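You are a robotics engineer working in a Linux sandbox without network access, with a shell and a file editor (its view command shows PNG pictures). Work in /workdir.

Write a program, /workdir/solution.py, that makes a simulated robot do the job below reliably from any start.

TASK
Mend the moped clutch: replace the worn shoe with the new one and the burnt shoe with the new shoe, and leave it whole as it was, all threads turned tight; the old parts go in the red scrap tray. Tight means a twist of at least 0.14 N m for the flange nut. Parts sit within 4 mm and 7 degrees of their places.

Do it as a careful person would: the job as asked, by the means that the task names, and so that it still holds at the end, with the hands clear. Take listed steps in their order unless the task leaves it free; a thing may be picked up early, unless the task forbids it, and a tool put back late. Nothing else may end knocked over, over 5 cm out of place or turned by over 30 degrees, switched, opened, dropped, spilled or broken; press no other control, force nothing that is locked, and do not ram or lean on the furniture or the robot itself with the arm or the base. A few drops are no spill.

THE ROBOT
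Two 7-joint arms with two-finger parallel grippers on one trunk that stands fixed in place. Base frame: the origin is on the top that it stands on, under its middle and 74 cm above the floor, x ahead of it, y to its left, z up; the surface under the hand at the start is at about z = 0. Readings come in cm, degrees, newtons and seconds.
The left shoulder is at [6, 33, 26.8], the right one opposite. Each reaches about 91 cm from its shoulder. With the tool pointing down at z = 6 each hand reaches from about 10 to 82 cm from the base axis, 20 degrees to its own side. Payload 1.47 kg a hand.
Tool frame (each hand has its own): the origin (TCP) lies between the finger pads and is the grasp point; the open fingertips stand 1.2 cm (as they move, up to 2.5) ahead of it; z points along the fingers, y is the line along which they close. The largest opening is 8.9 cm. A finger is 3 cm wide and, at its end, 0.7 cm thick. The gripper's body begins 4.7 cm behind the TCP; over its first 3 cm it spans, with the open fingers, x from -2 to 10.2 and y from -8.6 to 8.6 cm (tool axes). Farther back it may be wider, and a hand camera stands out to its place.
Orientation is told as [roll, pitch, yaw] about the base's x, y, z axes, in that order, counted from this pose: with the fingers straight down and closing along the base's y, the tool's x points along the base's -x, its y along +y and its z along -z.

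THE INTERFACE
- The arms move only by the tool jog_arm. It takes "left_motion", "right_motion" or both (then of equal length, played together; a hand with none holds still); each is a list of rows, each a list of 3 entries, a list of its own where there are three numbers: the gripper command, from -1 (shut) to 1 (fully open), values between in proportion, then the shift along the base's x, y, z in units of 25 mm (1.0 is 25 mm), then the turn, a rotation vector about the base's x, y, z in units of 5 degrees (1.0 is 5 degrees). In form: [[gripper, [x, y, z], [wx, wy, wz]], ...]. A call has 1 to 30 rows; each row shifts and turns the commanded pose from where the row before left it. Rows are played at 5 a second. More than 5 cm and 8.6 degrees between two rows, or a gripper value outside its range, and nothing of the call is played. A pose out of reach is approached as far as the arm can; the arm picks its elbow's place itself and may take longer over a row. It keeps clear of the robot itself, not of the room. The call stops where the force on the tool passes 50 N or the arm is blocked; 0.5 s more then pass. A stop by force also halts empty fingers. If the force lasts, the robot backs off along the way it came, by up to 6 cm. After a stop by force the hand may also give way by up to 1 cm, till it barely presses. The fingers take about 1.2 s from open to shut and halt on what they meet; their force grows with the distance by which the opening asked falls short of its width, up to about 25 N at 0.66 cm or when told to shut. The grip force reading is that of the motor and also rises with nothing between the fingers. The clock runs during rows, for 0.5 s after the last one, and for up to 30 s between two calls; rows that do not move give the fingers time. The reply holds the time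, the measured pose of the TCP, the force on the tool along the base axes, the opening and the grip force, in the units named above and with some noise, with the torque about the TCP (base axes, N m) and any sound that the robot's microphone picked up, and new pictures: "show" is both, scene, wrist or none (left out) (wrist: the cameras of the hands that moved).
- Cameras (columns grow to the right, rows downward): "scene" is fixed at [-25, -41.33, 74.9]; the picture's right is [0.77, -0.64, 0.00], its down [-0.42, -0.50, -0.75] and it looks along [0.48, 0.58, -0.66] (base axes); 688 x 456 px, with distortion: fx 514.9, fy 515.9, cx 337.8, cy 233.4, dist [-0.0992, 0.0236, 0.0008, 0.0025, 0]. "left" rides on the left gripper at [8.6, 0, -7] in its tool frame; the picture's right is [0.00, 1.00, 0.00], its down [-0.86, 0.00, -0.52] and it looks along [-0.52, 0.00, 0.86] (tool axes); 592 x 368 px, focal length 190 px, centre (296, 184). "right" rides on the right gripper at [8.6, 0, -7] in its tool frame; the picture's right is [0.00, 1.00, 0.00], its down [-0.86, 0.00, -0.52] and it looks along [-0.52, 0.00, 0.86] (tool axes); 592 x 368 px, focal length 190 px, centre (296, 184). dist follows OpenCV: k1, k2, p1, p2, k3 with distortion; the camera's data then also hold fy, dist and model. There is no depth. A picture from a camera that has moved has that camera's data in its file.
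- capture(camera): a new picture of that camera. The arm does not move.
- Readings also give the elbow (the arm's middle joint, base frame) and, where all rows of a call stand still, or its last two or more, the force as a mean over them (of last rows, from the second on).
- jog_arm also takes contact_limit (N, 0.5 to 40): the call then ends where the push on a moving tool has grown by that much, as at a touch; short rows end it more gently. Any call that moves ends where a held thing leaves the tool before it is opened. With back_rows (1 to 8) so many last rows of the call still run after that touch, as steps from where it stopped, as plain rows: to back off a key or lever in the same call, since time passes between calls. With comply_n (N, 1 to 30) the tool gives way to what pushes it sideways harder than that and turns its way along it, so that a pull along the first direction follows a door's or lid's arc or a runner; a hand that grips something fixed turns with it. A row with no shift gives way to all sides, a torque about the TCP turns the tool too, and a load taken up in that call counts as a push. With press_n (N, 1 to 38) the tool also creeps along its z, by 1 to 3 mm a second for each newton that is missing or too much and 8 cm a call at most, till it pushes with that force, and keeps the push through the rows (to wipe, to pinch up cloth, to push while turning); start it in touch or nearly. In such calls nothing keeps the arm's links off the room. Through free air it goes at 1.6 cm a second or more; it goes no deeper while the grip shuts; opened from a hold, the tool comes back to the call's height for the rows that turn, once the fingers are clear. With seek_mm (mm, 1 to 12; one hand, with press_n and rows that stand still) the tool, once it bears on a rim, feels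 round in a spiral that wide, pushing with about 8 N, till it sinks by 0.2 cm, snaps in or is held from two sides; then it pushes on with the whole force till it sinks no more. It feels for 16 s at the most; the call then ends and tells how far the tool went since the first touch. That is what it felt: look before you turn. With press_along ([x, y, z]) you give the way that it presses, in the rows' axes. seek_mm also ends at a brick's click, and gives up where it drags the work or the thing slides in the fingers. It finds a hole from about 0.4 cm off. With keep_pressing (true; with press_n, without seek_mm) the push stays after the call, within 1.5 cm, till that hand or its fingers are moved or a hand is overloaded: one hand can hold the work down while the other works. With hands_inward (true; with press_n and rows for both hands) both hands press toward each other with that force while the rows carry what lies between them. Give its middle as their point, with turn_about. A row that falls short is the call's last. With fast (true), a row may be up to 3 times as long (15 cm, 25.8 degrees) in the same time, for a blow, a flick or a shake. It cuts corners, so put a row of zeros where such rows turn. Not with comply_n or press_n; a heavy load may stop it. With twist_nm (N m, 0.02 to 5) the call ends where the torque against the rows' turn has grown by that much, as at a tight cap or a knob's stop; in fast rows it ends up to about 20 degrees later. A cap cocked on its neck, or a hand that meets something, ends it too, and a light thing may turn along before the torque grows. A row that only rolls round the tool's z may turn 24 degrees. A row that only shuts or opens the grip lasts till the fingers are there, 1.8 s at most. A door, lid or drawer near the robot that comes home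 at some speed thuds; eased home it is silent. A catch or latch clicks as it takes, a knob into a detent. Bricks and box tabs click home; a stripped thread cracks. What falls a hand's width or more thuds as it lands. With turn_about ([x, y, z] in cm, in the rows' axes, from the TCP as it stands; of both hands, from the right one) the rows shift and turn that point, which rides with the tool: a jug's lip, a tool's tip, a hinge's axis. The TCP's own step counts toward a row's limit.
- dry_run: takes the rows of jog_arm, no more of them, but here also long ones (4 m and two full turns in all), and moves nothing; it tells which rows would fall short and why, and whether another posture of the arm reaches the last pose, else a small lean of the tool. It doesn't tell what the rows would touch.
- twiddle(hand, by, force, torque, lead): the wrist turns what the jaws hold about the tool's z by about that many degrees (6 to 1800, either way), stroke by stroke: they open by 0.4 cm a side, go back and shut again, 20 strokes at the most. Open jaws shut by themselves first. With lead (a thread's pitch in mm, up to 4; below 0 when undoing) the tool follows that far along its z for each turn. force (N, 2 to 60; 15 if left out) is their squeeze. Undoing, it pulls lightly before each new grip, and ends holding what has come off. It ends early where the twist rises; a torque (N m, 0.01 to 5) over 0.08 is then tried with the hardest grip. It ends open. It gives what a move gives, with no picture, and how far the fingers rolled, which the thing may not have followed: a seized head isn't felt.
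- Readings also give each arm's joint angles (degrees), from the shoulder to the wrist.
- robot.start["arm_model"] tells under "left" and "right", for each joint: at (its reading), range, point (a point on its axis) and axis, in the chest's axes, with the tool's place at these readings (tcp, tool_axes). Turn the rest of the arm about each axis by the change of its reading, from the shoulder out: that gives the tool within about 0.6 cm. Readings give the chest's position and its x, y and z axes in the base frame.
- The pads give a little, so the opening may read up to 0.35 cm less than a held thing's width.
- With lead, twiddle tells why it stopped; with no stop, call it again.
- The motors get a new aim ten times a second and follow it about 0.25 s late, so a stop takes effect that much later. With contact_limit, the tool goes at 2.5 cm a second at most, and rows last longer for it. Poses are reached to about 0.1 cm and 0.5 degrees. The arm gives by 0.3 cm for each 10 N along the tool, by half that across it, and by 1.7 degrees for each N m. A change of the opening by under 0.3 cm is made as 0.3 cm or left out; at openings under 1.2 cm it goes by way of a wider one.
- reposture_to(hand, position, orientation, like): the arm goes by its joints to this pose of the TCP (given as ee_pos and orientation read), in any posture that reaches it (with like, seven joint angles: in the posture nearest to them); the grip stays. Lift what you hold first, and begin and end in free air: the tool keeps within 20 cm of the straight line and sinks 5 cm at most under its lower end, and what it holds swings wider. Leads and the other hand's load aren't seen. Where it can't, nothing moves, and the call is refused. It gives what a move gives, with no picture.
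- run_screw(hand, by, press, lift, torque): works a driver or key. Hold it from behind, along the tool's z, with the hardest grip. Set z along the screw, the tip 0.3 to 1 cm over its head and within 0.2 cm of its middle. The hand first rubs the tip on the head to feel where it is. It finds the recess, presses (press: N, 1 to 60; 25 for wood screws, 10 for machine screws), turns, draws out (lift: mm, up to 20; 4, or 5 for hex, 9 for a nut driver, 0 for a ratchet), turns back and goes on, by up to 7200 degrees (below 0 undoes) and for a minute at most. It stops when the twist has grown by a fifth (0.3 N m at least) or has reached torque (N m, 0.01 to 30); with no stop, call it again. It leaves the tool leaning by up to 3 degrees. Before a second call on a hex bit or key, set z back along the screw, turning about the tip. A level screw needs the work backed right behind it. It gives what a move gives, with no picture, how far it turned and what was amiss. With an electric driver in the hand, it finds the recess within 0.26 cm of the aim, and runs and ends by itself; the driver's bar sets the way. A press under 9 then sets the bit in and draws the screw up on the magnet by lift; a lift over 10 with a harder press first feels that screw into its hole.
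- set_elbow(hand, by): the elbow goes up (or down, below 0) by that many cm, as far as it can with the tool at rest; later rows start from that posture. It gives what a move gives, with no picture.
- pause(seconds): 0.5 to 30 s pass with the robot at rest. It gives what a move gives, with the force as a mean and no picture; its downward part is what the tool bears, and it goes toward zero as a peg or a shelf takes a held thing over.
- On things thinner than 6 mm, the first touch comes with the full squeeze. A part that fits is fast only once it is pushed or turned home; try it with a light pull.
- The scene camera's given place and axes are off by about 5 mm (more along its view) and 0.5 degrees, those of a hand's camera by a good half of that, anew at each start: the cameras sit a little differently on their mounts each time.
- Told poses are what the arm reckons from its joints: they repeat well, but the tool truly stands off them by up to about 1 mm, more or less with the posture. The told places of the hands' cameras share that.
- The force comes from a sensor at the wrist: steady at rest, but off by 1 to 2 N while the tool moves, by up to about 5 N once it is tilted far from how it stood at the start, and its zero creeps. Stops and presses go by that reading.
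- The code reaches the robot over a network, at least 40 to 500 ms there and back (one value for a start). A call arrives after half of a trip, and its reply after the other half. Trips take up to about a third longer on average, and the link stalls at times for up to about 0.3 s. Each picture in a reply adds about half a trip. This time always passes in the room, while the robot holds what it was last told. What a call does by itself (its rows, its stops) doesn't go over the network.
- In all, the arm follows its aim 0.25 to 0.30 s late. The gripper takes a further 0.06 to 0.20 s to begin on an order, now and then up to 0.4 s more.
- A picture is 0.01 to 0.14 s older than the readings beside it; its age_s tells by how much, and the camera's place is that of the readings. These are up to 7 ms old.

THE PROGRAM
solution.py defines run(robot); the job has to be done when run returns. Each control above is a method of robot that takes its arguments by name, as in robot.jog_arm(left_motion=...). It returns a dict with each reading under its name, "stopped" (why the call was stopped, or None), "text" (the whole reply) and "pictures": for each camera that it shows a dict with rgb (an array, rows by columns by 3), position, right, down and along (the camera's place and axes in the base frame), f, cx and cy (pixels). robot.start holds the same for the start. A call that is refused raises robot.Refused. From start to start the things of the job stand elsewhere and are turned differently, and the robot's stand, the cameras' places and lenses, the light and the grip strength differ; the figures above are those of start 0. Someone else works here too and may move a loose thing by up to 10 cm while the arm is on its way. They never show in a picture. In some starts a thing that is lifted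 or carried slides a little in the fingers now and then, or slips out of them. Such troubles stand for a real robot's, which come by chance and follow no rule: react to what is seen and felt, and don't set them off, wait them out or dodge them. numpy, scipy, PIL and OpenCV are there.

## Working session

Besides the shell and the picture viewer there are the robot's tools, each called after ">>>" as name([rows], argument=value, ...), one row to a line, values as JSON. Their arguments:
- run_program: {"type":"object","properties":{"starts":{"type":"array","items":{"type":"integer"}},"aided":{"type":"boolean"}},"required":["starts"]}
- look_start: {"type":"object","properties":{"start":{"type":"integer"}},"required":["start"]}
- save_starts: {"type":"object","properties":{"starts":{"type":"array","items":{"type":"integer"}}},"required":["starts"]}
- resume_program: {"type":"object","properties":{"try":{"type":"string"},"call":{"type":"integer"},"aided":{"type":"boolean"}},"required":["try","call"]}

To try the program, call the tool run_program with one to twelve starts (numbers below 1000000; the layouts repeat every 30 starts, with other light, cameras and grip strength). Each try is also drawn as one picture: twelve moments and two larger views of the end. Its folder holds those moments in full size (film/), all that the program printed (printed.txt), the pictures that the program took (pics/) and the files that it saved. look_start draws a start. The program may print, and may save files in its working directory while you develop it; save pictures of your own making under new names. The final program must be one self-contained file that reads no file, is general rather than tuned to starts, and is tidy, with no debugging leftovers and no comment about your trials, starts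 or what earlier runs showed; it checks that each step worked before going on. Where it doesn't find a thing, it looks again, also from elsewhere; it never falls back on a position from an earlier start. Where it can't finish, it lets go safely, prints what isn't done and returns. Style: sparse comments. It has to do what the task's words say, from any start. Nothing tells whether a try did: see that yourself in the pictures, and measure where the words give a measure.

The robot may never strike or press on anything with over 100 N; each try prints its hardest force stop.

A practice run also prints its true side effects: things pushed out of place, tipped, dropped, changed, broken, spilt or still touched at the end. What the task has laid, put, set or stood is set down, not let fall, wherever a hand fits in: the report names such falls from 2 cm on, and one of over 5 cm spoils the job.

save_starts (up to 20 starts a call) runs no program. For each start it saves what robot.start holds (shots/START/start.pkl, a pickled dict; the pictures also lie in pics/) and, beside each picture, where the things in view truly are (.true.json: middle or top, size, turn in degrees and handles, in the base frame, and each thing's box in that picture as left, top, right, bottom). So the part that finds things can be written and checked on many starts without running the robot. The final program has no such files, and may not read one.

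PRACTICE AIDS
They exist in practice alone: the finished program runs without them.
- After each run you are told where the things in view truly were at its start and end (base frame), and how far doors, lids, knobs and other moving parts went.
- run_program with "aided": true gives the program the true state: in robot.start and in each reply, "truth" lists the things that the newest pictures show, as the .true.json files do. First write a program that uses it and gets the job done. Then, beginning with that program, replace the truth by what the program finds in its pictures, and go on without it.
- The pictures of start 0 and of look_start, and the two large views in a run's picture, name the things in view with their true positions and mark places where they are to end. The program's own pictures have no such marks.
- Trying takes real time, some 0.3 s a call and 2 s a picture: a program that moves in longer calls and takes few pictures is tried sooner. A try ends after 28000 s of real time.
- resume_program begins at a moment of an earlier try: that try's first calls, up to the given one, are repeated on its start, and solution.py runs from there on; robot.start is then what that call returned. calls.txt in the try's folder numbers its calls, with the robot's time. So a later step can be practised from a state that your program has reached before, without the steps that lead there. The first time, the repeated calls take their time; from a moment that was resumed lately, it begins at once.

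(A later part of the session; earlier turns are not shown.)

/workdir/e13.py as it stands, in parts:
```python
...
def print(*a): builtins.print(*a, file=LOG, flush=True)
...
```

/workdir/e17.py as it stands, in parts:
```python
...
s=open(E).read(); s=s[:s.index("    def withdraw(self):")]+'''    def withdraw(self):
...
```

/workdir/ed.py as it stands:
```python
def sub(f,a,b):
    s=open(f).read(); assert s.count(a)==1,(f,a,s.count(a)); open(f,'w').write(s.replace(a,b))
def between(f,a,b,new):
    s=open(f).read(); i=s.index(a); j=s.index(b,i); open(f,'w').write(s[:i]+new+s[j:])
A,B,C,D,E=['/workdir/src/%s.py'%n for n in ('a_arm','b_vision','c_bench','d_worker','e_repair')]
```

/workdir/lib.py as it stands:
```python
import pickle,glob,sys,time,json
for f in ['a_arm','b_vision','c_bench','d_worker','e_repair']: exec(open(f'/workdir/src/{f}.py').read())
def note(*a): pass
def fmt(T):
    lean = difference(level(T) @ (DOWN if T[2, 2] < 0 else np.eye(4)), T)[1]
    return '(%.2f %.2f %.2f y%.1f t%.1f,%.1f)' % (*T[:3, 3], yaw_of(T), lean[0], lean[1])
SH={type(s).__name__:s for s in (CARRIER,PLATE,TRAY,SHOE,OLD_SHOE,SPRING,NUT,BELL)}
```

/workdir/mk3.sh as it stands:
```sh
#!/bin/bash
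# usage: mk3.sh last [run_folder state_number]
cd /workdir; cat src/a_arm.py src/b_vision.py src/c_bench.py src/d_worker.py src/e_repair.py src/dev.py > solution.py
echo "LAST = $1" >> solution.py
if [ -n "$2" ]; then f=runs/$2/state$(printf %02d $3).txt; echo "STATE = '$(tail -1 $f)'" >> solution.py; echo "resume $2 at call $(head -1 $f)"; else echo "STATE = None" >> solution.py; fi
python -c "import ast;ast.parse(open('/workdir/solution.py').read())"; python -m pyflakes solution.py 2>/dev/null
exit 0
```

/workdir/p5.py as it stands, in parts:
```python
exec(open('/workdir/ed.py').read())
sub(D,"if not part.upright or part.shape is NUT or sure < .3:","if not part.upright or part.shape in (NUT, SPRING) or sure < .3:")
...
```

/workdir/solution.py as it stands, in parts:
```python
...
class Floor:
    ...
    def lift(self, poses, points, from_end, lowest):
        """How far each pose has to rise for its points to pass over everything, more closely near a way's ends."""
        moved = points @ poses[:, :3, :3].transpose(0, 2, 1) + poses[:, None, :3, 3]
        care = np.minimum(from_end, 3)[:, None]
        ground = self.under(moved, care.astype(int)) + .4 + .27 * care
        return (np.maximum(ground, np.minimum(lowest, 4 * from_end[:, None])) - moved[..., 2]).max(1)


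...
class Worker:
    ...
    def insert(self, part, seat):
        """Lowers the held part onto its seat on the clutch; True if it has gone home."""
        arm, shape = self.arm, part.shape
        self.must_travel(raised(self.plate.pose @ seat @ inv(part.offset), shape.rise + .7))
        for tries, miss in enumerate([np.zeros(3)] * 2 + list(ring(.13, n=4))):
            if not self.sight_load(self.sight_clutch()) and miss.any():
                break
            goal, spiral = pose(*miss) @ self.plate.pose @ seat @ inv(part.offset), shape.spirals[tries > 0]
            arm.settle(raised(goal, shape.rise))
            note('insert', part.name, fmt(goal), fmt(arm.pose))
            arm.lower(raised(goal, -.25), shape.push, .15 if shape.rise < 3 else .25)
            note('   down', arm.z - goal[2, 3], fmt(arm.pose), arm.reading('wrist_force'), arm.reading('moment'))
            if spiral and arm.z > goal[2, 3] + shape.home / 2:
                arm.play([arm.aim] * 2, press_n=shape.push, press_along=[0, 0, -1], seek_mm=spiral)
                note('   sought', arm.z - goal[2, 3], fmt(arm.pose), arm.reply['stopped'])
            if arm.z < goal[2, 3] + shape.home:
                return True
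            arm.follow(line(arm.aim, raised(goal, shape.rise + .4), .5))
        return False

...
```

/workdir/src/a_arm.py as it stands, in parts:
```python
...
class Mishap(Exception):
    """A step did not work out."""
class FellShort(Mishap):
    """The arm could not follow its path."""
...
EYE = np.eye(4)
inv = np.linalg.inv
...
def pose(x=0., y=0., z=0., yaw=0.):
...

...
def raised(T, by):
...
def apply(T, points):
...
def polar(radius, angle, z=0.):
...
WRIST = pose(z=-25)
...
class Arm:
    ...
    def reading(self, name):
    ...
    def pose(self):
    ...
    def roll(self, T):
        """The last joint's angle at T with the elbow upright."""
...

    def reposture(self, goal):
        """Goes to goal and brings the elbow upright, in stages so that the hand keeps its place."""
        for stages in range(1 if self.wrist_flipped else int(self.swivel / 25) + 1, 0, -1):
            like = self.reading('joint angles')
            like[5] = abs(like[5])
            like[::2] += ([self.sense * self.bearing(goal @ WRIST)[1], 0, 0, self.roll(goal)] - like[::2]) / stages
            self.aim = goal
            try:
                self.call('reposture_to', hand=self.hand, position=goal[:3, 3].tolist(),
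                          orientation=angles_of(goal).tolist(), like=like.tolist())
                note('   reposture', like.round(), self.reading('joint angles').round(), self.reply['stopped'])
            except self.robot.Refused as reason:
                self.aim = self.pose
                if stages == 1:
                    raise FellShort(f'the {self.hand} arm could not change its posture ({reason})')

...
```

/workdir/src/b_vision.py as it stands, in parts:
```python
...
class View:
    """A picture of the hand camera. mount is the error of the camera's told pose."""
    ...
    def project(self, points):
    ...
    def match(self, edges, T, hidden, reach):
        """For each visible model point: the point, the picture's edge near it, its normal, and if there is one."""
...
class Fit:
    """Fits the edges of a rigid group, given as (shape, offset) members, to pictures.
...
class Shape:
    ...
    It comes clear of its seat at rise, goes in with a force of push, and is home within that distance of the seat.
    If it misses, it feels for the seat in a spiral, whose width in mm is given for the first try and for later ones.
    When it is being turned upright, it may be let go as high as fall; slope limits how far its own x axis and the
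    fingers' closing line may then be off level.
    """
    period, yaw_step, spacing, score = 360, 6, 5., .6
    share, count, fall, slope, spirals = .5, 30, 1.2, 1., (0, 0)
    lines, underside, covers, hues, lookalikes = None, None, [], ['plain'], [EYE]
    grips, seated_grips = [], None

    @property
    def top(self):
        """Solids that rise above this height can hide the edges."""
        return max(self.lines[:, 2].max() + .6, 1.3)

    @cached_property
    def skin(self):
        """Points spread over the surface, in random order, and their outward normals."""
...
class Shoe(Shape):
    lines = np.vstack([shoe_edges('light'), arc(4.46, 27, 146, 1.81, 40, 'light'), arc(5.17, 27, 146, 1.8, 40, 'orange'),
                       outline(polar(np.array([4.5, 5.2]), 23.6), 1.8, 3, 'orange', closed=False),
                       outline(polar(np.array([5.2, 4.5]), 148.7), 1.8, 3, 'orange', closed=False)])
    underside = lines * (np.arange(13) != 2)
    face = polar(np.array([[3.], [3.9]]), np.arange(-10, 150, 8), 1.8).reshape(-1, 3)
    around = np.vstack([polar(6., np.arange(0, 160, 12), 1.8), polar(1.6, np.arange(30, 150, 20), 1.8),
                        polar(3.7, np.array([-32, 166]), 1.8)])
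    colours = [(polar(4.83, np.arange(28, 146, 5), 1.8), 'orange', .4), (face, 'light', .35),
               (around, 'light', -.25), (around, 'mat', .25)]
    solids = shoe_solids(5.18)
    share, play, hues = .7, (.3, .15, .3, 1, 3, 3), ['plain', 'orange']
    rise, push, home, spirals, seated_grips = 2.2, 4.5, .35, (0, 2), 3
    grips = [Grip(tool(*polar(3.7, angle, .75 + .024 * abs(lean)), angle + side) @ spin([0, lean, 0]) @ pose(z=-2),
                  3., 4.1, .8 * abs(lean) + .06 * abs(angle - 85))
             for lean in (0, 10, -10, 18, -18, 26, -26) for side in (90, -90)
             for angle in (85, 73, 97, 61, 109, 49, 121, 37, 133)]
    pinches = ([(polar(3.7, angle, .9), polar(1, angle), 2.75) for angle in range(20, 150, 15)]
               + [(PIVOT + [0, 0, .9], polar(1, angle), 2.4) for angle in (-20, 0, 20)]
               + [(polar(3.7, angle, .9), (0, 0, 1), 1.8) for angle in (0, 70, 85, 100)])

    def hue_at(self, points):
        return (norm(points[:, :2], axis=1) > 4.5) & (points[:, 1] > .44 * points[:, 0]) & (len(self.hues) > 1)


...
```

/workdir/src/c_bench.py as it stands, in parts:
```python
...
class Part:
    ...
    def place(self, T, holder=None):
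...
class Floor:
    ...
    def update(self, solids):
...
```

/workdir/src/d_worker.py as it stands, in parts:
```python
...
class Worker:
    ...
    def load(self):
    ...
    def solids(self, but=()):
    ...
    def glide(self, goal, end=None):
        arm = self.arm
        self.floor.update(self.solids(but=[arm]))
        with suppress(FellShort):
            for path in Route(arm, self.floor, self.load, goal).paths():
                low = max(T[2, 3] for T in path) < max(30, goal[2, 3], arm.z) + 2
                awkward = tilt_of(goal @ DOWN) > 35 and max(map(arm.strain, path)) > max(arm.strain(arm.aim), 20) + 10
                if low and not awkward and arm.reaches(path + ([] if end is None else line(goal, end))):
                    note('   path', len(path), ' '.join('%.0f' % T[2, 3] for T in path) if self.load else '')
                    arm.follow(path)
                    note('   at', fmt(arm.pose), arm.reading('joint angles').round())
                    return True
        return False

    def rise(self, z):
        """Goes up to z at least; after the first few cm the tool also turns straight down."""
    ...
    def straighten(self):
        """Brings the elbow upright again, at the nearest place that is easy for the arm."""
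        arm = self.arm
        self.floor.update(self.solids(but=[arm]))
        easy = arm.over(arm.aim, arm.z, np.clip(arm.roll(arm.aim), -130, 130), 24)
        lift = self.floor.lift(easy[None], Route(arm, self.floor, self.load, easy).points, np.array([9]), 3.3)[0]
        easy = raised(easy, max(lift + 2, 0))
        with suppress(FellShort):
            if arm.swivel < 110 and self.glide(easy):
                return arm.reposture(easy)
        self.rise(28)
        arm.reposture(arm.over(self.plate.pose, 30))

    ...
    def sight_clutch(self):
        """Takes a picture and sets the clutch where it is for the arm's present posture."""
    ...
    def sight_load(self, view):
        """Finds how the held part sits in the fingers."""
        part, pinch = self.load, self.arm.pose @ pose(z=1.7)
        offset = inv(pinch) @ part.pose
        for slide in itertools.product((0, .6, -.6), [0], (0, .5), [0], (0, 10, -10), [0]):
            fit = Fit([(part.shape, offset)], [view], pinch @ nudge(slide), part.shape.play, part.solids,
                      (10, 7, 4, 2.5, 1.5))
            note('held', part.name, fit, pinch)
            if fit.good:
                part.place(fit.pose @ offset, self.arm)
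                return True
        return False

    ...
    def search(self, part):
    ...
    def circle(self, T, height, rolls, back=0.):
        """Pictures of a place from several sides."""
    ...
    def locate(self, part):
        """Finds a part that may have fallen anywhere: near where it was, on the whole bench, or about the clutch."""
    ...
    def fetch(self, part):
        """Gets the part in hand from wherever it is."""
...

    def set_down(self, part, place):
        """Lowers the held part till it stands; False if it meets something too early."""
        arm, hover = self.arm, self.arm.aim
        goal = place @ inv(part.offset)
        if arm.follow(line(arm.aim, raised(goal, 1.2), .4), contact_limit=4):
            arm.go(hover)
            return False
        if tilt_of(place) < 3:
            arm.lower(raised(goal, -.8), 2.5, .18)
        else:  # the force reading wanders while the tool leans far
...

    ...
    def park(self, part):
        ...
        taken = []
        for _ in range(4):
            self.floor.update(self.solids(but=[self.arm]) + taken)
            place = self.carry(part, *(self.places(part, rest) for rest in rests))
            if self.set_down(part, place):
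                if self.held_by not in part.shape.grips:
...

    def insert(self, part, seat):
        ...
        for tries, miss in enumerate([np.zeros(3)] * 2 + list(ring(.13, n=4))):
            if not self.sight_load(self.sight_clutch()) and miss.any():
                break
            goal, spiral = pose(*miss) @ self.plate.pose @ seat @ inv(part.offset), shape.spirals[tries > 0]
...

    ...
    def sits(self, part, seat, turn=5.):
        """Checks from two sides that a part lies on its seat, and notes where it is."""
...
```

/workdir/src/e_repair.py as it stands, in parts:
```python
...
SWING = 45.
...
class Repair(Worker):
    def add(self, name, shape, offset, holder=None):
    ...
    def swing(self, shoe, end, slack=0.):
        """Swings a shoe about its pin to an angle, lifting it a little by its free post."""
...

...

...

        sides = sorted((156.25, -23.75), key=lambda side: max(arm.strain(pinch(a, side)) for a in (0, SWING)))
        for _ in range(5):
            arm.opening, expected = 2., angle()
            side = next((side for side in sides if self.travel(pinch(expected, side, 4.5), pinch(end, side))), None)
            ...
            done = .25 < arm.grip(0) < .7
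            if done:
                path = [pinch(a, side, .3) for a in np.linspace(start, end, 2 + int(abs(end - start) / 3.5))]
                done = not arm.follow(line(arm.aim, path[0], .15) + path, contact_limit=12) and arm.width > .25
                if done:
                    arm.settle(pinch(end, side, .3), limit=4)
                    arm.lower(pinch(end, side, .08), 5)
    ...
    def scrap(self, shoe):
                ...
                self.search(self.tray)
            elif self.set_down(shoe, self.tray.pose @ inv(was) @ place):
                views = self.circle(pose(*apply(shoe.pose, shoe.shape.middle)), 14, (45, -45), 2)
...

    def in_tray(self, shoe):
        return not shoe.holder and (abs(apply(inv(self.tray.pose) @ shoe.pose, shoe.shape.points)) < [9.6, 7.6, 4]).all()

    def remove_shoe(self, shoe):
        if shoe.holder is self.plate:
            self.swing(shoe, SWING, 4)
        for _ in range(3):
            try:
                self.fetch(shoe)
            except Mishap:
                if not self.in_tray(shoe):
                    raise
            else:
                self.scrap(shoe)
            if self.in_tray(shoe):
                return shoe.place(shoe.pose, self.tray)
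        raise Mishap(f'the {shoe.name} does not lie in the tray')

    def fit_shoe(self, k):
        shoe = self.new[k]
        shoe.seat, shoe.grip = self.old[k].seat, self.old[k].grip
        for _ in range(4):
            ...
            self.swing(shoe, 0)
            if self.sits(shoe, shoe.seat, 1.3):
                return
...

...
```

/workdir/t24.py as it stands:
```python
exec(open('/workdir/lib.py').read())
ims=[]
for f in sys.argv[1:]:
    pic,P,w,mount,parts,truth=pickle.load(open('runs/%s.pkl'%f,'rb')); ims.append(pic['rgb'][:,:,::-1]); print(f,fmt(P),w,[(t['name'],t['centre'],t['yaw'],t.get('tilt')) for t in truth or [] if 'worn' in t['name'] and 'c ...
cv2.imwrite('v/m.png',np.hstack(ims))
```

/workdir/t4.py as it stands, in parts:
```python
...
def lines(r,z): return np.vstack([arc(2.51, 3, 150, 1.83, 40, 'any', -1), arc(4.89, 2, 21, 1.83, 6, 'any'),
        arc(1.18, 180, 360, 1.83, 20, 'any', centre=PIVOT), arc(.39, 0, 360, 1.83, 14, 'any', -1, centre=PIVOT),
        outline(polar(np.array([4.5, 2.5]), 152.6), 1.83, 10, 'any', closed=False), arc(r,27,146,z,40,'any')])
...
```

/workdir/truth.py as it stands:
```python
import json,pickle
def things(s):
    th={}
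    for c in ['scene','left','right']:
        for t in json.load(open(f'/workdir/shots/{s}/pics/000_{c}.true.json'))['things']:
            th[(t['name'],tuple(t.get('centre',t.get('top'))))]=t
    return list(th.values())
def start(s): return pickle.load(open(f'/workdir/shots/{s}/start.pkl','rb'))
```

```bash
cd /workdir && awk '{n=substr($1,2)+0} n>=318 && n<=326' runs/042_start27/log.txt | grep -v BAD | cut -c1-200; echo; awk '{n=substr($1,2)+0} n>=375 && n<=440' runs/042_start0/log.txt | cut -c1-190; sed -i "s/if 'worn' in t\['name'\]/if 'shoe' in t['name'] and 'spring' not in t['name']/" t24.py; python t24.py 042_start27/c319 042_start27/c326
```

```text
[318 640]    at (29.02 -31.54 9.31 y16.3 t-0.2,-0.3) [ 72.  52.  -2.  62.   2.  66. -94.]
[318 640] approach new shoe 7.29 102 3.0 (29.02 -31.53 2.75 y16.7 t0.0,0.0)
[319 640] refit new shoe ok n124 0.74 d[-0.21 -0.35 -0.01] r[ 0.   0.  -3.5]
[322 648] gripped new shoe 3.0 -0.06 [ 0.7 -0.5  1.9]
[323 648]    path 42 4 5 6 6 6 6 6 6 6 6 6 6 6 6 6 6 6 6 6 6 6 6 6 6 6 6 6 6 6 6 6 6 6 6 6 6 6 6 8 9 9 9
[325 658]    at (9.95 8.03 8.75 y-151.5 t1.1,0.7) [ 94. -30. -16. 169. -11.  42. 117.]
[326 658] refit clutch ok n75 0.91 d[ 0.01 -0.01  0.03] r[ 0.  0. -0.]

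[376 766]    path 5 
[377 768]    at (14.49 3.04 15.97 y151.3 t-0.1,-0.3) [ 86. -27. -12. 154.  -7.  53.  51.]
[379 768]    path 12 
[380 772]    at (14.52 3.05 15.95 y60.7 t0.0,-0.1) [104. -30. -30. 153. -18.  55. -30.]
[381 772] refit clutch ok n204 1.00 d[0.   0.   0.07] r[ 0.  0. -0.]
[381 772] refit spring ok n112 0.84 d[-0.09 -0.03  0.09] r[3.6 0.  0. ]
[381 772] sits spring (-0.09 -0.03 0.09 y0.0 t3.6,0.3)
[381 772] refit spring ok n102 0.77 d[-0.02  0.01  0.02] r[0. 0. 0.]
[381 772]       spring (-0.11 -0.03 0.02 y0.1 t0.0,0.0)
[381 772] ===== 12 hooking a spring on real 889
[381 772] span 5.01
[382 772]    path 10 
[383 775]    at (29.93 -4.30 9.21 y-5.8 t0.2,0.2) [ 112.   13.  -55.  132.   16.   42. -140.]
[383 775] approach spring 6.65 2 1.04 (29.88 -4.27 2.72 y-5.8 t0.0,0.0)
[384 775] refit spring ok n68 0.94 d[-0.06  0.14  0.02] r[0.  0.  0.9]
[390 785] gripped spring 1.04 -0.02 [-0.3  0.   0. ]
[391 785]    path 30 4 5 6 6 6 6 6 6 6 6 6 6 6 6 6 6 6 6 6 6 6 6 6 6 6 8 9 10 10 10
[392 792]    at (12.36 0.54 10.18 y175.7 t-0.1,0.0) [ 175.   79. -104.  148.   72.   88.   22.]
[393 792] refit clutch ok n125 0.99 d[ 0.04 -0.01  0.  ] r[ 0.   0.  -0.1]
[393 792] held spring ok n44 0.86 d[-0.07 -0.08 -0.1 ] r[-0.2 -1.1 -0.9]
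[394 794] insert spring (12.42 0.40 7.97 y175.0 t-0.1,-1.3) (12.45 0.41 9.38 y175.2 t0.3,-1.1)
[395 796]    down 0.18 (12.43 0.41 8.15 y175.2 t0.3,-1.1) [-0.2  0.1  0.3] [-0.02 -0.03  0.  ]
[398 799]    path 4 
[399 801]    at (12.41 0.47 15.71 y175.8 t-0.1,-0.3) [ 174.   80. -114.  144.   65.   95.   22.]
[400 802]    reposture [155.  80. -91. 144.  52.  95.  33.] [ 174.   79. -114.  144.   65.   94.   22.] None
[401 802]    reposture [150.  79. -85. 144.  48.  94.  35.] [ 174.   78. -114.  144.   64.   94.   23.] None
[402 804]    reposture [143.  78. -76. 144.  43.  94.  40.] [ 174.   78. -114.  144.   64.   93.   23.] None
[403 804]    reposture [127.  78. -57. 144.  32.  93.  49.] [ 175.   78. -113.  144.   64.   93.   23.] None
[404 806]    reposture [ 79.  78.   0. 144.   0.  93.  75.] [ 155.   53. -100.  134.   54.   95.    3.] stopped (left hand): the force on the tool passed its limit at 66 N (the readings are 
[405 806]    path 5 
[406 808]    at (14.35 2.95 15.98 y150.7 t0.1,0.2) [ 175.   74. -116.  148.   60.   90.   -5.]
[409 812]    reposture [ 147.   80. -110.  132.   43.  112.  -10.] [ 169.   69. -133.  130.   45.  105.  -50.] None
[410 812]    reposture [ 150.   69. -106.  130.   36.  105.  -40.] [ 168.   70. -133.  130.   46.  106.  -50.] None
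[411 813]    reposture [ 145.   70. -100.  130.   34.  106.  -38.] [ 168.   70. -133.  130.   46.  106.  -50.] None
[412 814]    reposture [137.  70. -89. 130.  30. 106. -33.] [ 168.   70. -133.  130.   46.  106.  -50.] None
[413 815]    reposture [121.  70. -66. 130.  23. 106. -25.] [ 168.   70. -133.  130.   46.  106.  -50.] None
[414 818]    reposture [ 74.  70.   0. 130.   0. 106.   0.] [ 72. -33.   2. 135.   1.  78.  -1.] None
[415 818]    path 9 
[416 821]    at (14.57 3.05 15.97 y61.1 t-0.0,-0.2) [ 80. -27.  -6. 154.  -3.  52. -42.]
[417 821] refit clutch ok n199 0.98 d[ 0.01  0.01 -0.06] r[ 0.  0. -0.]
[417 821] refit spring ok n118 0.82 d[-0.02  0.02  0.07] r[ 2.8 -0.7 -0.3]
[417 821] sits spring (0.03 -0.01 0.07 y-0.3 t-2.8,0.5)
[417 821] refit spring ok n115 0.80 d[-0.   -0.01  0.03] r[0. 0. 0.]
[417 821]       spring (0.03 -0.00 0.03 y-0.3 t0.0,0.0)
[417 821] ===== 13 putting the bell on real 936
[418 821]    path 15 
[419 825]    at (37.98 34.06 12.59 y150.3 t-0.0,0.1) [ 30. -24. -33. 155. -18.  47. -18.]
[419 825] approach bell 3.29 12 3.1 (37.97 34.01 6.05 y150.2 t0.0,0.0)
[420 825] refit bell ok n184 0.95 d[ 0.11  0.03 -0.07] r[ 0.   0.  -0.4]
[423 833] gripped bell 3.12 -0.04 [-1.1  0.   0.7]
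[424 833]    path 25 7 8 9 9 9 9 9 9 9 10 9 10 9 9 9 9 10 12 13 14 16 17 17 17 17
[425 839]    at (14.53 3.09 17.07 y149.7 t-0.3,0.1) [ 65. -28.   9. 153.   5.  55.  40.]
[426 839] refit clutch ok n91 1.00 d[-0.06 -0.01 -0.01] r[0. 0. 0.]
[426 839] held bell ok n98 0.84 d[-0.04 -0.02  0.59] r[0.2 0.1 0.4]
[431 843] insert bell (14.55 3.03 10.12 y150.4 t-0.0,0.3) (14.64 3.11 16.92 y150.8 t0.0,0.4)
[433 851]    down 0.05 (14.52 3.03 10.17 y150.2 t-0.3,0.1) [-3.6  0.6  1.6] [-0.02 -0.03  0.01]
[436 855]    path 3 
[437 856]    at (14.51 3.06 15.92 y150.8 t0.4,0.0) [ 64. -26.  10. 154.   6.  53.  40.]
[439 856]    path 12 
[440 860]    at (14.54 3.03 15.86 y60.9 t0.3,-0.2) [ 80. -26.  -6. 154.  -4.  52. -42.]
042_start27/c319 (29.02 -31.54 9.31 y16.3 t-0.2,-0.3) 4.04 [('new shoe', [29.0, -30.1, 1.4], -140.0, 0), ('new shoe', [16.4, 2.9, 4.9], -89.0, 0), ('worn shoe', [20.3, -17.8, 1.8], 135.0, 0), ('burnt shoe', [13.2, -16.3, 1.8], 89.0, 0)]
042_start27/c326 (9.95 8.03 8.75 y-151.5 t1.1,0.7) 3.0 [('new shoe', [10.2, 6.1, 6.1], 55.0, 1), ('new shoe', [16.4, 2.9, 4.9], -89.0, 0), ('worn shoe', [20.3, -17.8, 1.8], 135.0, 0), ('burnt shoe', [13.2, -16.3, 1.8], 89.0, 0)]
```

View /workdir/v/m.png

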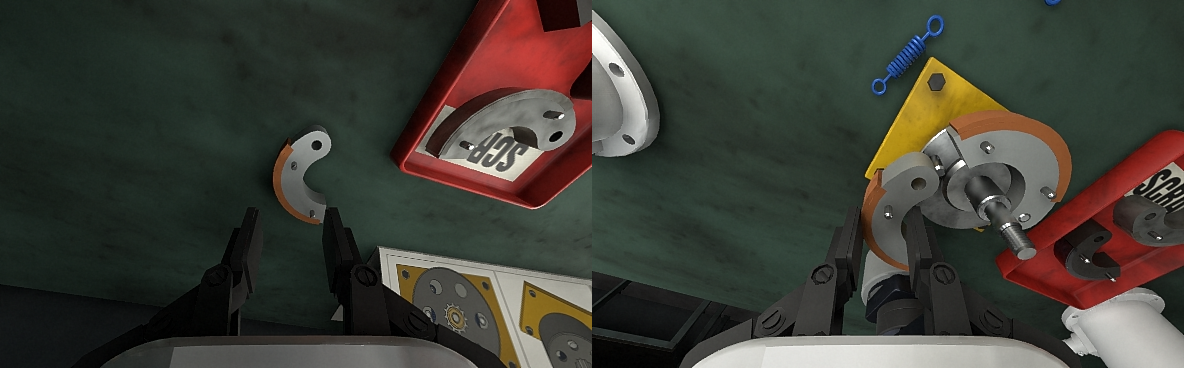

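```bash
cd /workdir && cat > t27.py <<'EOF'
exec(open('/workdir/lib.py').read())
import re,collections
X=[];Y=[];C=collections.Counter();stops=collections.Counter()
for log in sorted(glob.glob('runs/0[34][0-9]_start*/log.txt')):
    L=open(log).read().split('\n'); held=collections.OrderedDict()
    for k,l in enumerate(L):
        m=re.search(r'at \((\S+) (\S+) (\S+) y(\S+) t(\S+),(\S+)\) \[(.*)\]',l)
        if m:
            x,y,z,yaw,a,b=map(float,m.groups()[:6]); j=np.array(m.group(7).split(),float)
            if abs(a)+abs(b)<3 and abs(j[2])<6: X.append((1,np.hypot(x-6,y-33),z)); Y.append(j[1])
        m=re.match(r'\[(\d+) \d+\] held (.*?) (ok|BAD)',l)
        if m: held.setdefault((m.group(1),m.group(2)),[]).append(m.group(3))
        if 'passed its limit' in l and 'at ' in l.split('passed its limit')[1][:5]: print(log[5:16],l[:40],l.split('passed its limit')[1][:10])
    for (n,name),v in held.items():
        C[name,'first' if v[0]=='ok' else 'later' if 'ok' in v else 'never']+=1
        if 'ok' not in v: stops[log[5:16],name]+=1
X=np.array(X);Y=np.array(Y); c=np.linalg.lstsq(X,Y,rcond=None)[0]; print(c,np.std(X@c-Y),len(Y)); print(sorted(C.items())); print(stops)
EOF
python t27.py
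```

```text
030_start17 [184 472]    reposture [ -9.  15.   0.    at 64 N (
040_start0/ [118 352] MISHAP Mishap('the arm was sto  at 68 N (
042_start0/ [404 806]    reposture [ 79.  78.   0. 1  at 66 N (
[-72.24260967   1.99262511  -1.03162068] 2.0253937134776545 1269
[(('bell', 'first'), 9), (('burnt shoe', 'first'), 11), (('new shoe', 'first'), 66), (('new shoe', 'never'), 2), (('nut', 'first'), 184), (('nut', 'later'), 2), (('spring', 'first'), 23), (('worn shoe', 'first'), 19), (('worn shoe', 'later'), 1), (('worn shoe', 'never'), 1)]
Counter({('042_start27', 'new shoe'): 2, ('040_start0/', 'worn shoe'): 1})
```

```bash
cd /workdir && python - <<'EOF'
exec(open('/workdir/ed.py').read())
between(A,"    def reposture(self, goal):","            self.aim = goal\n",'''    def reposture(self, goal, most=180):
        """Goes to goal and brings the elbow upright, in stages of at most that angle so that the hand keeps its place."""
        reach, bearing = self.bearing(goal @ WRIST)
        joints, upright = [0, 1, 2, 4, 6], [self.sense * bearing, 2 * reach - goal[2, 3] - 72, 0, 0, self.roll(goal)]
        for stages in range(1 if self.wrist_flipped else int(self.swivel / 25) + 1, 0, -1):
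            if self.swivel > most * stages:
                raise FellShort('the elbow does not come upright')
            like = self.reading('joint angles')
            like[5] = abs(like[5])
            like[joints] += (upright - like[joints]) / stages
''')
sub(D,"""            if arm.swivel < 110 and self.glide(easy):
                return arm.reposture(easy)""","""            if arm.swivel < 120 and self.glide(easy):
                return arm.reposture(easy, 35)""")
between(D,"        offset = inv(pinch) @ part.pose\n        for slide","        return False\n\n    def recognise",'''        held = inv(pinch) @ part.pose
        slides = map(nudge, itertools.product((0, .6, -.6), [0], (0, .5), [0], (0, 10, -10), [0]))
        for offset in [slide @ held @ turn for slide in slides for turn in part.shape.turns]:
            fit = Fit([(part.shape, offset)], [view], pinch, part.shape.play, part.solids, (10, 7, 4, 2.5, 1.5))
            note('held', part.name, fit, pinch)
            if fit.good:
                part.place(fit.pose @ offset, self.arm)
                return True
''')
sub(D,"""            if not self.sight_load(self.sight_clutch()) and miss.any():
""","""            if not self.sight_load(self.sight_clutch()):
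""")
sub(B,"""    grips, seated_grips = [], None
""","""    grips, seated_grips, turns = [], None, [EYE]
""")
sub(B,"""    pinches = ([(polar(3.7, angle, .9), polar(1, angle), 2.75)""","""    turns = [pose(yaw=yaw) for yaw in (0, 9, -9)]  # it slides through the fingers along its arc
    pinches = ([(polar(3.7, angle, .9), polar(1, angle), 2.75)""")
sub(E,"""            if done:
                return
        raise Mishap(f'the {shoe.name} does not swing""","""            if done:
                return
            if not seen:
                return self.locate(shoe)
        raise Mishap(f'the {shoe.name} does not swing""")
sub(E,"            if self.sits(shoe, shoe.seat, 1.3):","            if shoe.holder is self.plate and self.sits(shoe, shoe.seat, 1.3):")
between(E,"    def in_tray(self, shoe):","    def fit_shoe(self, k):",'''    def in_tray(self, shoe):
        body = apply(inv(self.tray.pose) @ shoe.pose, shoe.shape.points)
        return not shoe.holder and (abs(body[:, :2]) < [9.6, 7.6]).all()

    def remove_shoe(self, shoe):
        if shoe.holder is self.plate:
            self.swing(shoe, SWING, 4)
        for tries in range(5):
            try:
                self.fetch(shoe)
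            except Mishap:
                if not self.in_tray(shoe):
                    raise
            else:
                on_edge = abs(shoe.pose[2, 2]) < .7
                (self.park if on_edge and tries < 2 else self.scrap)(shoe)
            if self.in_tray(shoe):
                return shoe.place(shoe.pose, self.tray)
        raise Mishap(f'the {shoe.name} does not lie in the tray')

''')
EOF
cat > t28.py <<'EOF'
exec(open('/workdir/lib.py').read())
from truth import start
def note(*a):
    if a[0]=='held': print('  ',a[2].good,a[2].count,round(a[2].share,2),end=';')
for f in sys.argv[1:]:
    pic,P,w,mount,parts,truth=pickle.load(open('runs/%s.pkl'%f,'rb')); v=View(pic,mount,P,w)
    class R: pass
    R.start=start(27); job=Repair(R)
    class FakeArm: pose=P
    job.arm=FakeArm
    name,sh,T,h=[p for p in parts if p[3]=='arm'][0]; part=job.add(name,SH[sh],inv(P)@T,FakeArm)
    t=time.time(); print(job.sight_load(v),fmt(T),fmt(part.pose),time.time()-t)
EOF
python t28.py 042_start27/c326 042_start27/c334 040_start0/c122
```

```text
   False 25 0.24;   False 28 0.29;   False 28 0.25;   False 43 0.41;   False 50 0.54;   False 59 0.5;   False 25 0.23;   False 52 0.49;   False 34 0.27;   False 16 0.33;   False 29 0.69;   False 21 0.38;   False 19 0.46;   False 11 0.42;   False 16 0.36;   False 45 0.38;   False 55 0.51;   False 41 0.33;   False 30 0.28;   False 65 0.67;   False 65 0.55;   False 49 0.46;   False 49 0.51;   False 53 0.46;   False 32 0.29;   False 31 0.31;   False 43 0.37;   False 13 0.25;   False 15 0.37;   False 28 0.46;   False 12 0.28;   False 8 0.21;   False 18 0.35;   False 28 0.29;   False 22 0.26;   False 32 0.32;   False 22 0.21;   False 31 0.34;   False 24 0.21;   False 25 0.26;   False 20 0.24;   False 24 0.23;   False 24 0.23;   False 28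 0.28;   False 28 0.25;   False 13 0.28;   False 14 0.44;   False 14 0.29;   False 11 0.35;   False 8 0.38;   False 15 0.37;   False 23 0.2;   False 52 0.48;   False 25 0.21;False (11.65 4.83 5.99 y45.5 t1.0,0.4) (11.65 4.83 5.99 y45.5 t1.0,0.4) 0.6413979530334473
   False 23 0.22;   False 22 0.22;   False 29 0.26;   False 29 0.29;   False 21 0.23;   False 25 0.23;   False 30 0.27;   False 19 0.19;   False 33 0.27;   False 32 0.27;   False 17 0.17;   False 32 0.27;   False 56 0.49;   False 53 0.5;   False 64 0.53;   False 31 0.27;   False 27 0.26;   False 33 0.26;   False 28 0.25;   False 27 0.26;   False 30 0.27;   False 54 0.51;   False 63 0.61;   False 65 0.55;   False 31 0.29;   False 25 0.24;   False 24 0.19;   False 32 0.28;   False 37 0.35;   False 51 0.41;   False 59 0.54;   False 60 0.59;   False 61 0.51;   False 32 0.28;   False 27 0.25;   False 44 0.35;   False 21 0.2;   False 21 0.23;   False 26 0.24;   False 25 0.27;   False 18 0.23;   False 26 0.25;   False 23 0.21;   False 22 0.23;   False 30 0.25;   False 26 0.23;   False 22 0.24;   False 23 0.2;   False 25 0.25;   False 13 0.15;   False 19 0.17;   False 21 0.19;   False 20 0.2;   False 24 0.21;False (11.83 4.19 6.12 y45.0 t0.0,0.0) (11.83 4.19 6.12 y45.0 t0.0,0.0) 0.6474673748016357
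   False 37 0.52;   False 28 0.43;   False 29 0.4;   False 32 0.47;   True 37 0.63;True (21.49 -15.39 3.88 y135.2 t0.2,0.1) (21.27 -15.31 4.13 y147.0 t6.1,5.4) 0.055068254470825195
```

```bash
cd /workdir && python - <<'EOF'
exec(open('/workdir/ed.py').read())
between(D,"        slides = map(nudge,","    def recognise",'''        slides = map(nudge, itertools.product((0, .6, -.6), [0], (0, .5, 1.1), [0], (0, 10, -10), [0]))
        fits = ((Fit([(part.shape, offset)], [view], pinch, part.shape.play, part.solids, (10, 7, 4, 2.5, 1.5)), offset)
                for offset in [slide @ held @ turn for slide in slides for turn in part.shape.turns])
        fit, offset = next(fits)
        if not fit.good:
            fit, offset = max(fits, key=lambda option: option[0].good * option[0].share)
        note('held', part.name, fit, pinch, fmt(inv(held) @ offset))
        if fit.good:
            part.place(fit.pose @ offset, self.arm)
        return fit.good

''')
sub(D,'''    def set_down(self, part, place):
        """Lowers the held part till it stands; False if it meets something too early."""''','''    def set_down(self, part, place, tries):
        """Lowers the held part till it stands; False if it meets something too early. Later tries allow for a slide."""''')
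sub(D,"raised(goal, 1.2), .4), contact_limit=4):","raised(goal, min(1.2 + .7 * tries, 3.2)), .4), contact_limit=4):")
sub(D,"""        for _ in range(4):
            self.floor.update(self.solids(but=[self.arm]) + taken)""","""        for tries in range(4):
            self.floor.update(self.solids(but=[self.arm]) + taken)""")
sub(D,"if self.set_down(part, place):","if self.set_down(part, place, tries):")
sub(E,"""        for _ in range(5):
            self.floor.update(self.solids(but=[self.arm]) + taken)""","""        for tries in range(5):
            self.floor.update(self.solids(but=[self.arm]) + taken)""")
sub(E,"inv(was) @ place):","inv(was) @ place, tries):")
EOF
python t28.py 042_start27/c326 042_start27/c334 040_start0/c122; grep -h "set down" runs/0[34]*/log.txt | grep -o "set down [a-z ]* -\?[0-9.]*" | awk '{v=$NF; if (v>0.3) print}' | sort | uniq -c | sort -k1,1nr | head -20;  grep -h "held .* ok" runs/0[34]*/log.txt | grep -v nut | sed 's/.*held //; s/ ok.*d\[/ /; s/\] r.*//' | awk '{v=$NF; if (v>0.25) print}' | head
```

```text
   False 28 0.29;False (11.65 4.83 5.99 y45.5 t1.0,0.4) (11.65 4.83 5.99 y45.5 t1.0,0.4) 0.8486404418945312
   False 22 0.22;False (11.83 4.19 6.12 y45.0 t0.0,0.0) (11.83 4.19 6.12 y45.0 t0.0,0.0) 0.8961789608001709
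   True 37 0.63;True (21.49 -15.39 3.88 y135.2 t0.2,0.1) (21.27 -15.31 4.13 y147.0 t6.1,5.4) 0.8419339656829834
      5 set down spring 0.32
      3 set down spring 0.37
      2 set down nut 0.33
      2 set down nut 0.37
      2 set down spring 0.33
      1 set down bell 0.4
      1 set down bell 0.5
      1 set down new shoe 0.31
      1 set down new shoe 0.36
      1 set down new shoe 0.95
      1 set down nut 0.32
      1 set down nut 0.34
      1 set down nut 0.95
      1 set down nut 0.98
      1 set down spring 0.34
      1 set down spring 0.35
      1 set down spring 0.38
      1 set down spring 0.4
      1 set down spring 0.41
      1 set down spring 0.42
burnt shoe  0.41 -0.25  0.6 
new shoe -0.18  0.    0.26
bell -0.15 -0.14  0.43
worn shoe -0.07 -0.08  0.67
worn shoe  0.41 -0.1   0.47
bell -0.04 -0.02  0.59
```

```bash
cd /workdir && cat > t29.py <<'EOF'
exec(open('/workdir/lib.py').read())
pic,P,w,mount,parts,truth=pickle.load(open('runs/042_start27/c326.pkl','rb')); v=View(pic,mount,P,w)
name,sh,T0,h=[p for p in parts if p[3]=='arm'][0]; shape=SH[sh]; ims=[]
print([t for t in truth if t['name']=='new shoe'][0])
for T in (T0, pose(11.64,4.85,4.7,55)):
    c=np.array([305.,205.]); W=70; k=4
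    fit=Fit([(shape,EYE)],[v],T,(.3,.3,.3,2,2,3),[],(10,7,4,2.5,1.5)); print(fit.share,fit.count,fmt(fit.pose))
    im=cv2.getRectSubPix(v.rgb[:,:,::-1].astype(np.uint8),(2*W,2*W),tuple(map(float,c))); im=cv2.resize(im,None,fx=k,fy=k,interpolation=cv2.INTER_CUBIC)
    for p in v.project(apply(T,shape.lines[:,:3])): cv2.circle(im,tuple(np.round((p-c)*k+W*k-.5).astype(int).tolist()),2,(0,0,255),-1)
    ims.append(im)
cv2.imwrite('v/m.png',np.hstack(ims))
EOF
python t29.py
```

```text
{'name': 'new shoe', 'centre': [10.2, 6.1, 6.1], 'size': [9.4, 6.2, 2.8], 'yaw': 55.0, 'tilt': 1, 'foot_top_z': [4.6, 7.6]}
0.2222222222222222 24 (11.74 4.88 5.92 y44.7 t2.1,-2.0)
0.8632478632478633 101 (11.52 5.04 4.73 y55.5 t1.6,0.2)
```

View /workdir/v/m.png

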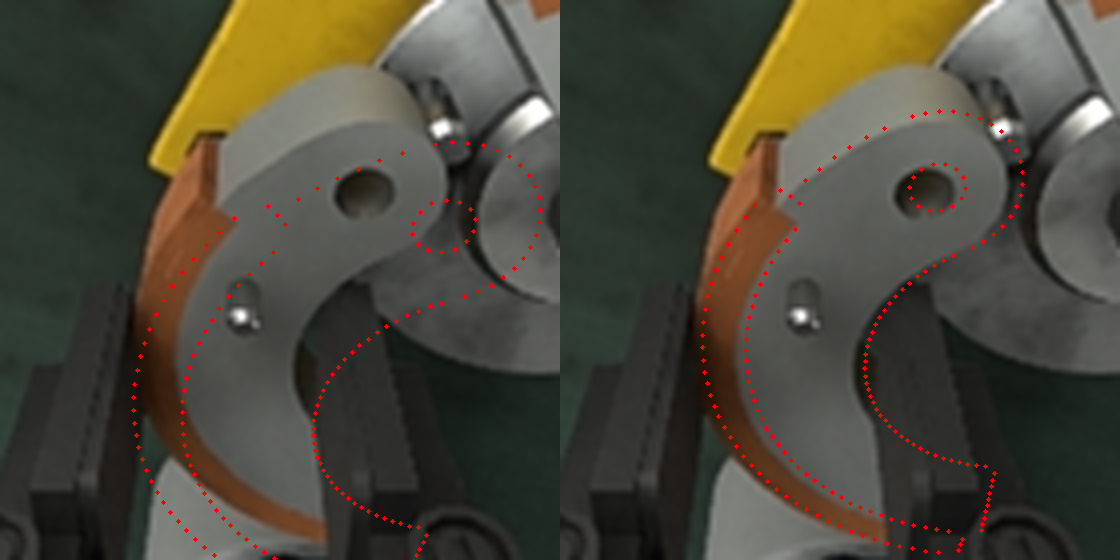

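```bash
cd /workdir && python - <<'EOF'
exec(open('/workdir/ed.py').read())
between(D,"        part, pinch = self.load, self.arm.pose @ pose(z=1.7)","    def recognise",'''        part, pinch = self.load, self.arm.pose @ pose(z=1.7)
        shape, held = part.shape, inv(pinch) @ part.pose

        def fitted(offset):
            solids = [apply(pinch @ offset, solid) for solid in shape.solids]
            return Fit([(shape, offset)], [view], pinch, shape.play, solids, (10, 7, 4, 2.5, 1.5)), offset

        fit, offset = fitted(held)
        if not fit.good:
            slides = map(nudge, itertools.product((0, .6, -.6), [0], (0, .5, 1.1), [0], (0, 10, -10), [0]))
            fit, offset = max((fitted(slide @ held @ turn) for slide in slides for turn in shape.turns),
                              key=lambda option: option[0].good * option[0].share)
        note('held', part.name, fit, pinch, fmt(inv(held) @ offset))
        if fit.good:
            part.place(fit.pose @ offset, self.arm)
        return fit.good

''')
EOF
python t28.py 042_start27/c326 042_start27/c334 040_start0/c122; grep -h -B12 "held burnt shoe ok.*0.6 \]\|held worn shoe ok.*0.67\]\|held bell ok.*0.59\]" runs/0[34]*/log.txt | grep "gripped\|held.* ok\|path" | cut -c1-150
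```

```text
   True 52 1.0;True (11.65 4.83 5.99 y45.5 t1.0,0.4) (11.48 4.99 4.71 y45.6 t1.5,-0.2) 0.9440395832061768
   True 47 1.0;True (11.83 4.19 6.12 y45.0 t0.0,0.0) (12.15 4.64 5.21 y46.7 t7.4,-10.8) 0.9617509841918945
   False 37 0.52;False (21.49 -15.39 3.88 y135.2 t0.2,0.1) (21.49 -15.39 3.88 y135.2 t0.2,0.1) 0.8924808502197266
[233 574]    path 25 
[238 590] gripped burnt shoe 3.0 -0.05 [2.6 0.7 1.2]
[240 592]    path 17 8 7 7 6 6 6 6 6 6 6 6 6 6 6 6 6 7
[242 597] held burnt shoe ok n70 0.79 d[ 0.41 -0.25  0.6 ] r[-0.5  0.2  4.9]
[193 454]    path 21 
[198 467] gripped worn shoe 3.0 -0.05 [-1.4 -0.1  0.4]
[200 470]    path 31 8 7 7 6 6 6 6 6 6 6 6 6 6 6 6 6 6 6 6 6 6 6 6 6 6 6 6 6 6 6 7
[203 478] held worn shoe ok n52 0.65 d[-0.07 -0.08  0.67] r[ 0.5  5.4 -1.1]
[418 821]    path 15 
[423 833] gripped bell 3.12 -0.04 [-1.1  0.   0.7]
[424 833]    path 25 7 8 9 9 9 9 9 9 9 10 9 10 9 9 9 9 10 12 13 14 16 17 17 17 17
[426 839] held bell ok n98 0.84 d[-0.04 -0.02  0.59] r[0.2 0.1 0.4]
```

```bash
cd /workdir && python - <<'EOF'
exec(open('/workdir/ed.py').read())
sub(D,"key=lambda option: option[0].good * option[0].share)","key=lambda option: option[0].good * option[0].share * option[0].count)")
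sub(C,"care.astype(int)) + .4 + .27 * care","care.astype(int)) + 1 + .2 * care")
sub(D,"inv(part.offset), shape.rise + .7))","inv(part.offset), shape.rise + 1.2))")
EOF
python t28.py 042_start27/c326 042_start27/c334 040_start0/c122; ./mk3.sh 99; echo "SLIP = (1,.12,10)" >> solution.py
```

```text
   True 100 0.86;True (11.65 4.83 5.99 y45.5 t1.0,0.4) (11.50 5.03 4.70 y55.3 t1.6,0.3) 0.9370079040527344
   True 68 0.91;True (11.83 4.19 6.12 y45.0 t0.0,0.0) (11.91 4.54 4.91 y43.1 t7.1,-9.8) 0.9468288421630859
   False 37 0.52;False (21.49 -15.39 3.88 y135.2 t0.2,0.1) (21.49 -15.39 3.88 y135.2 t0.2,0.1) 0.8989052772521973
```

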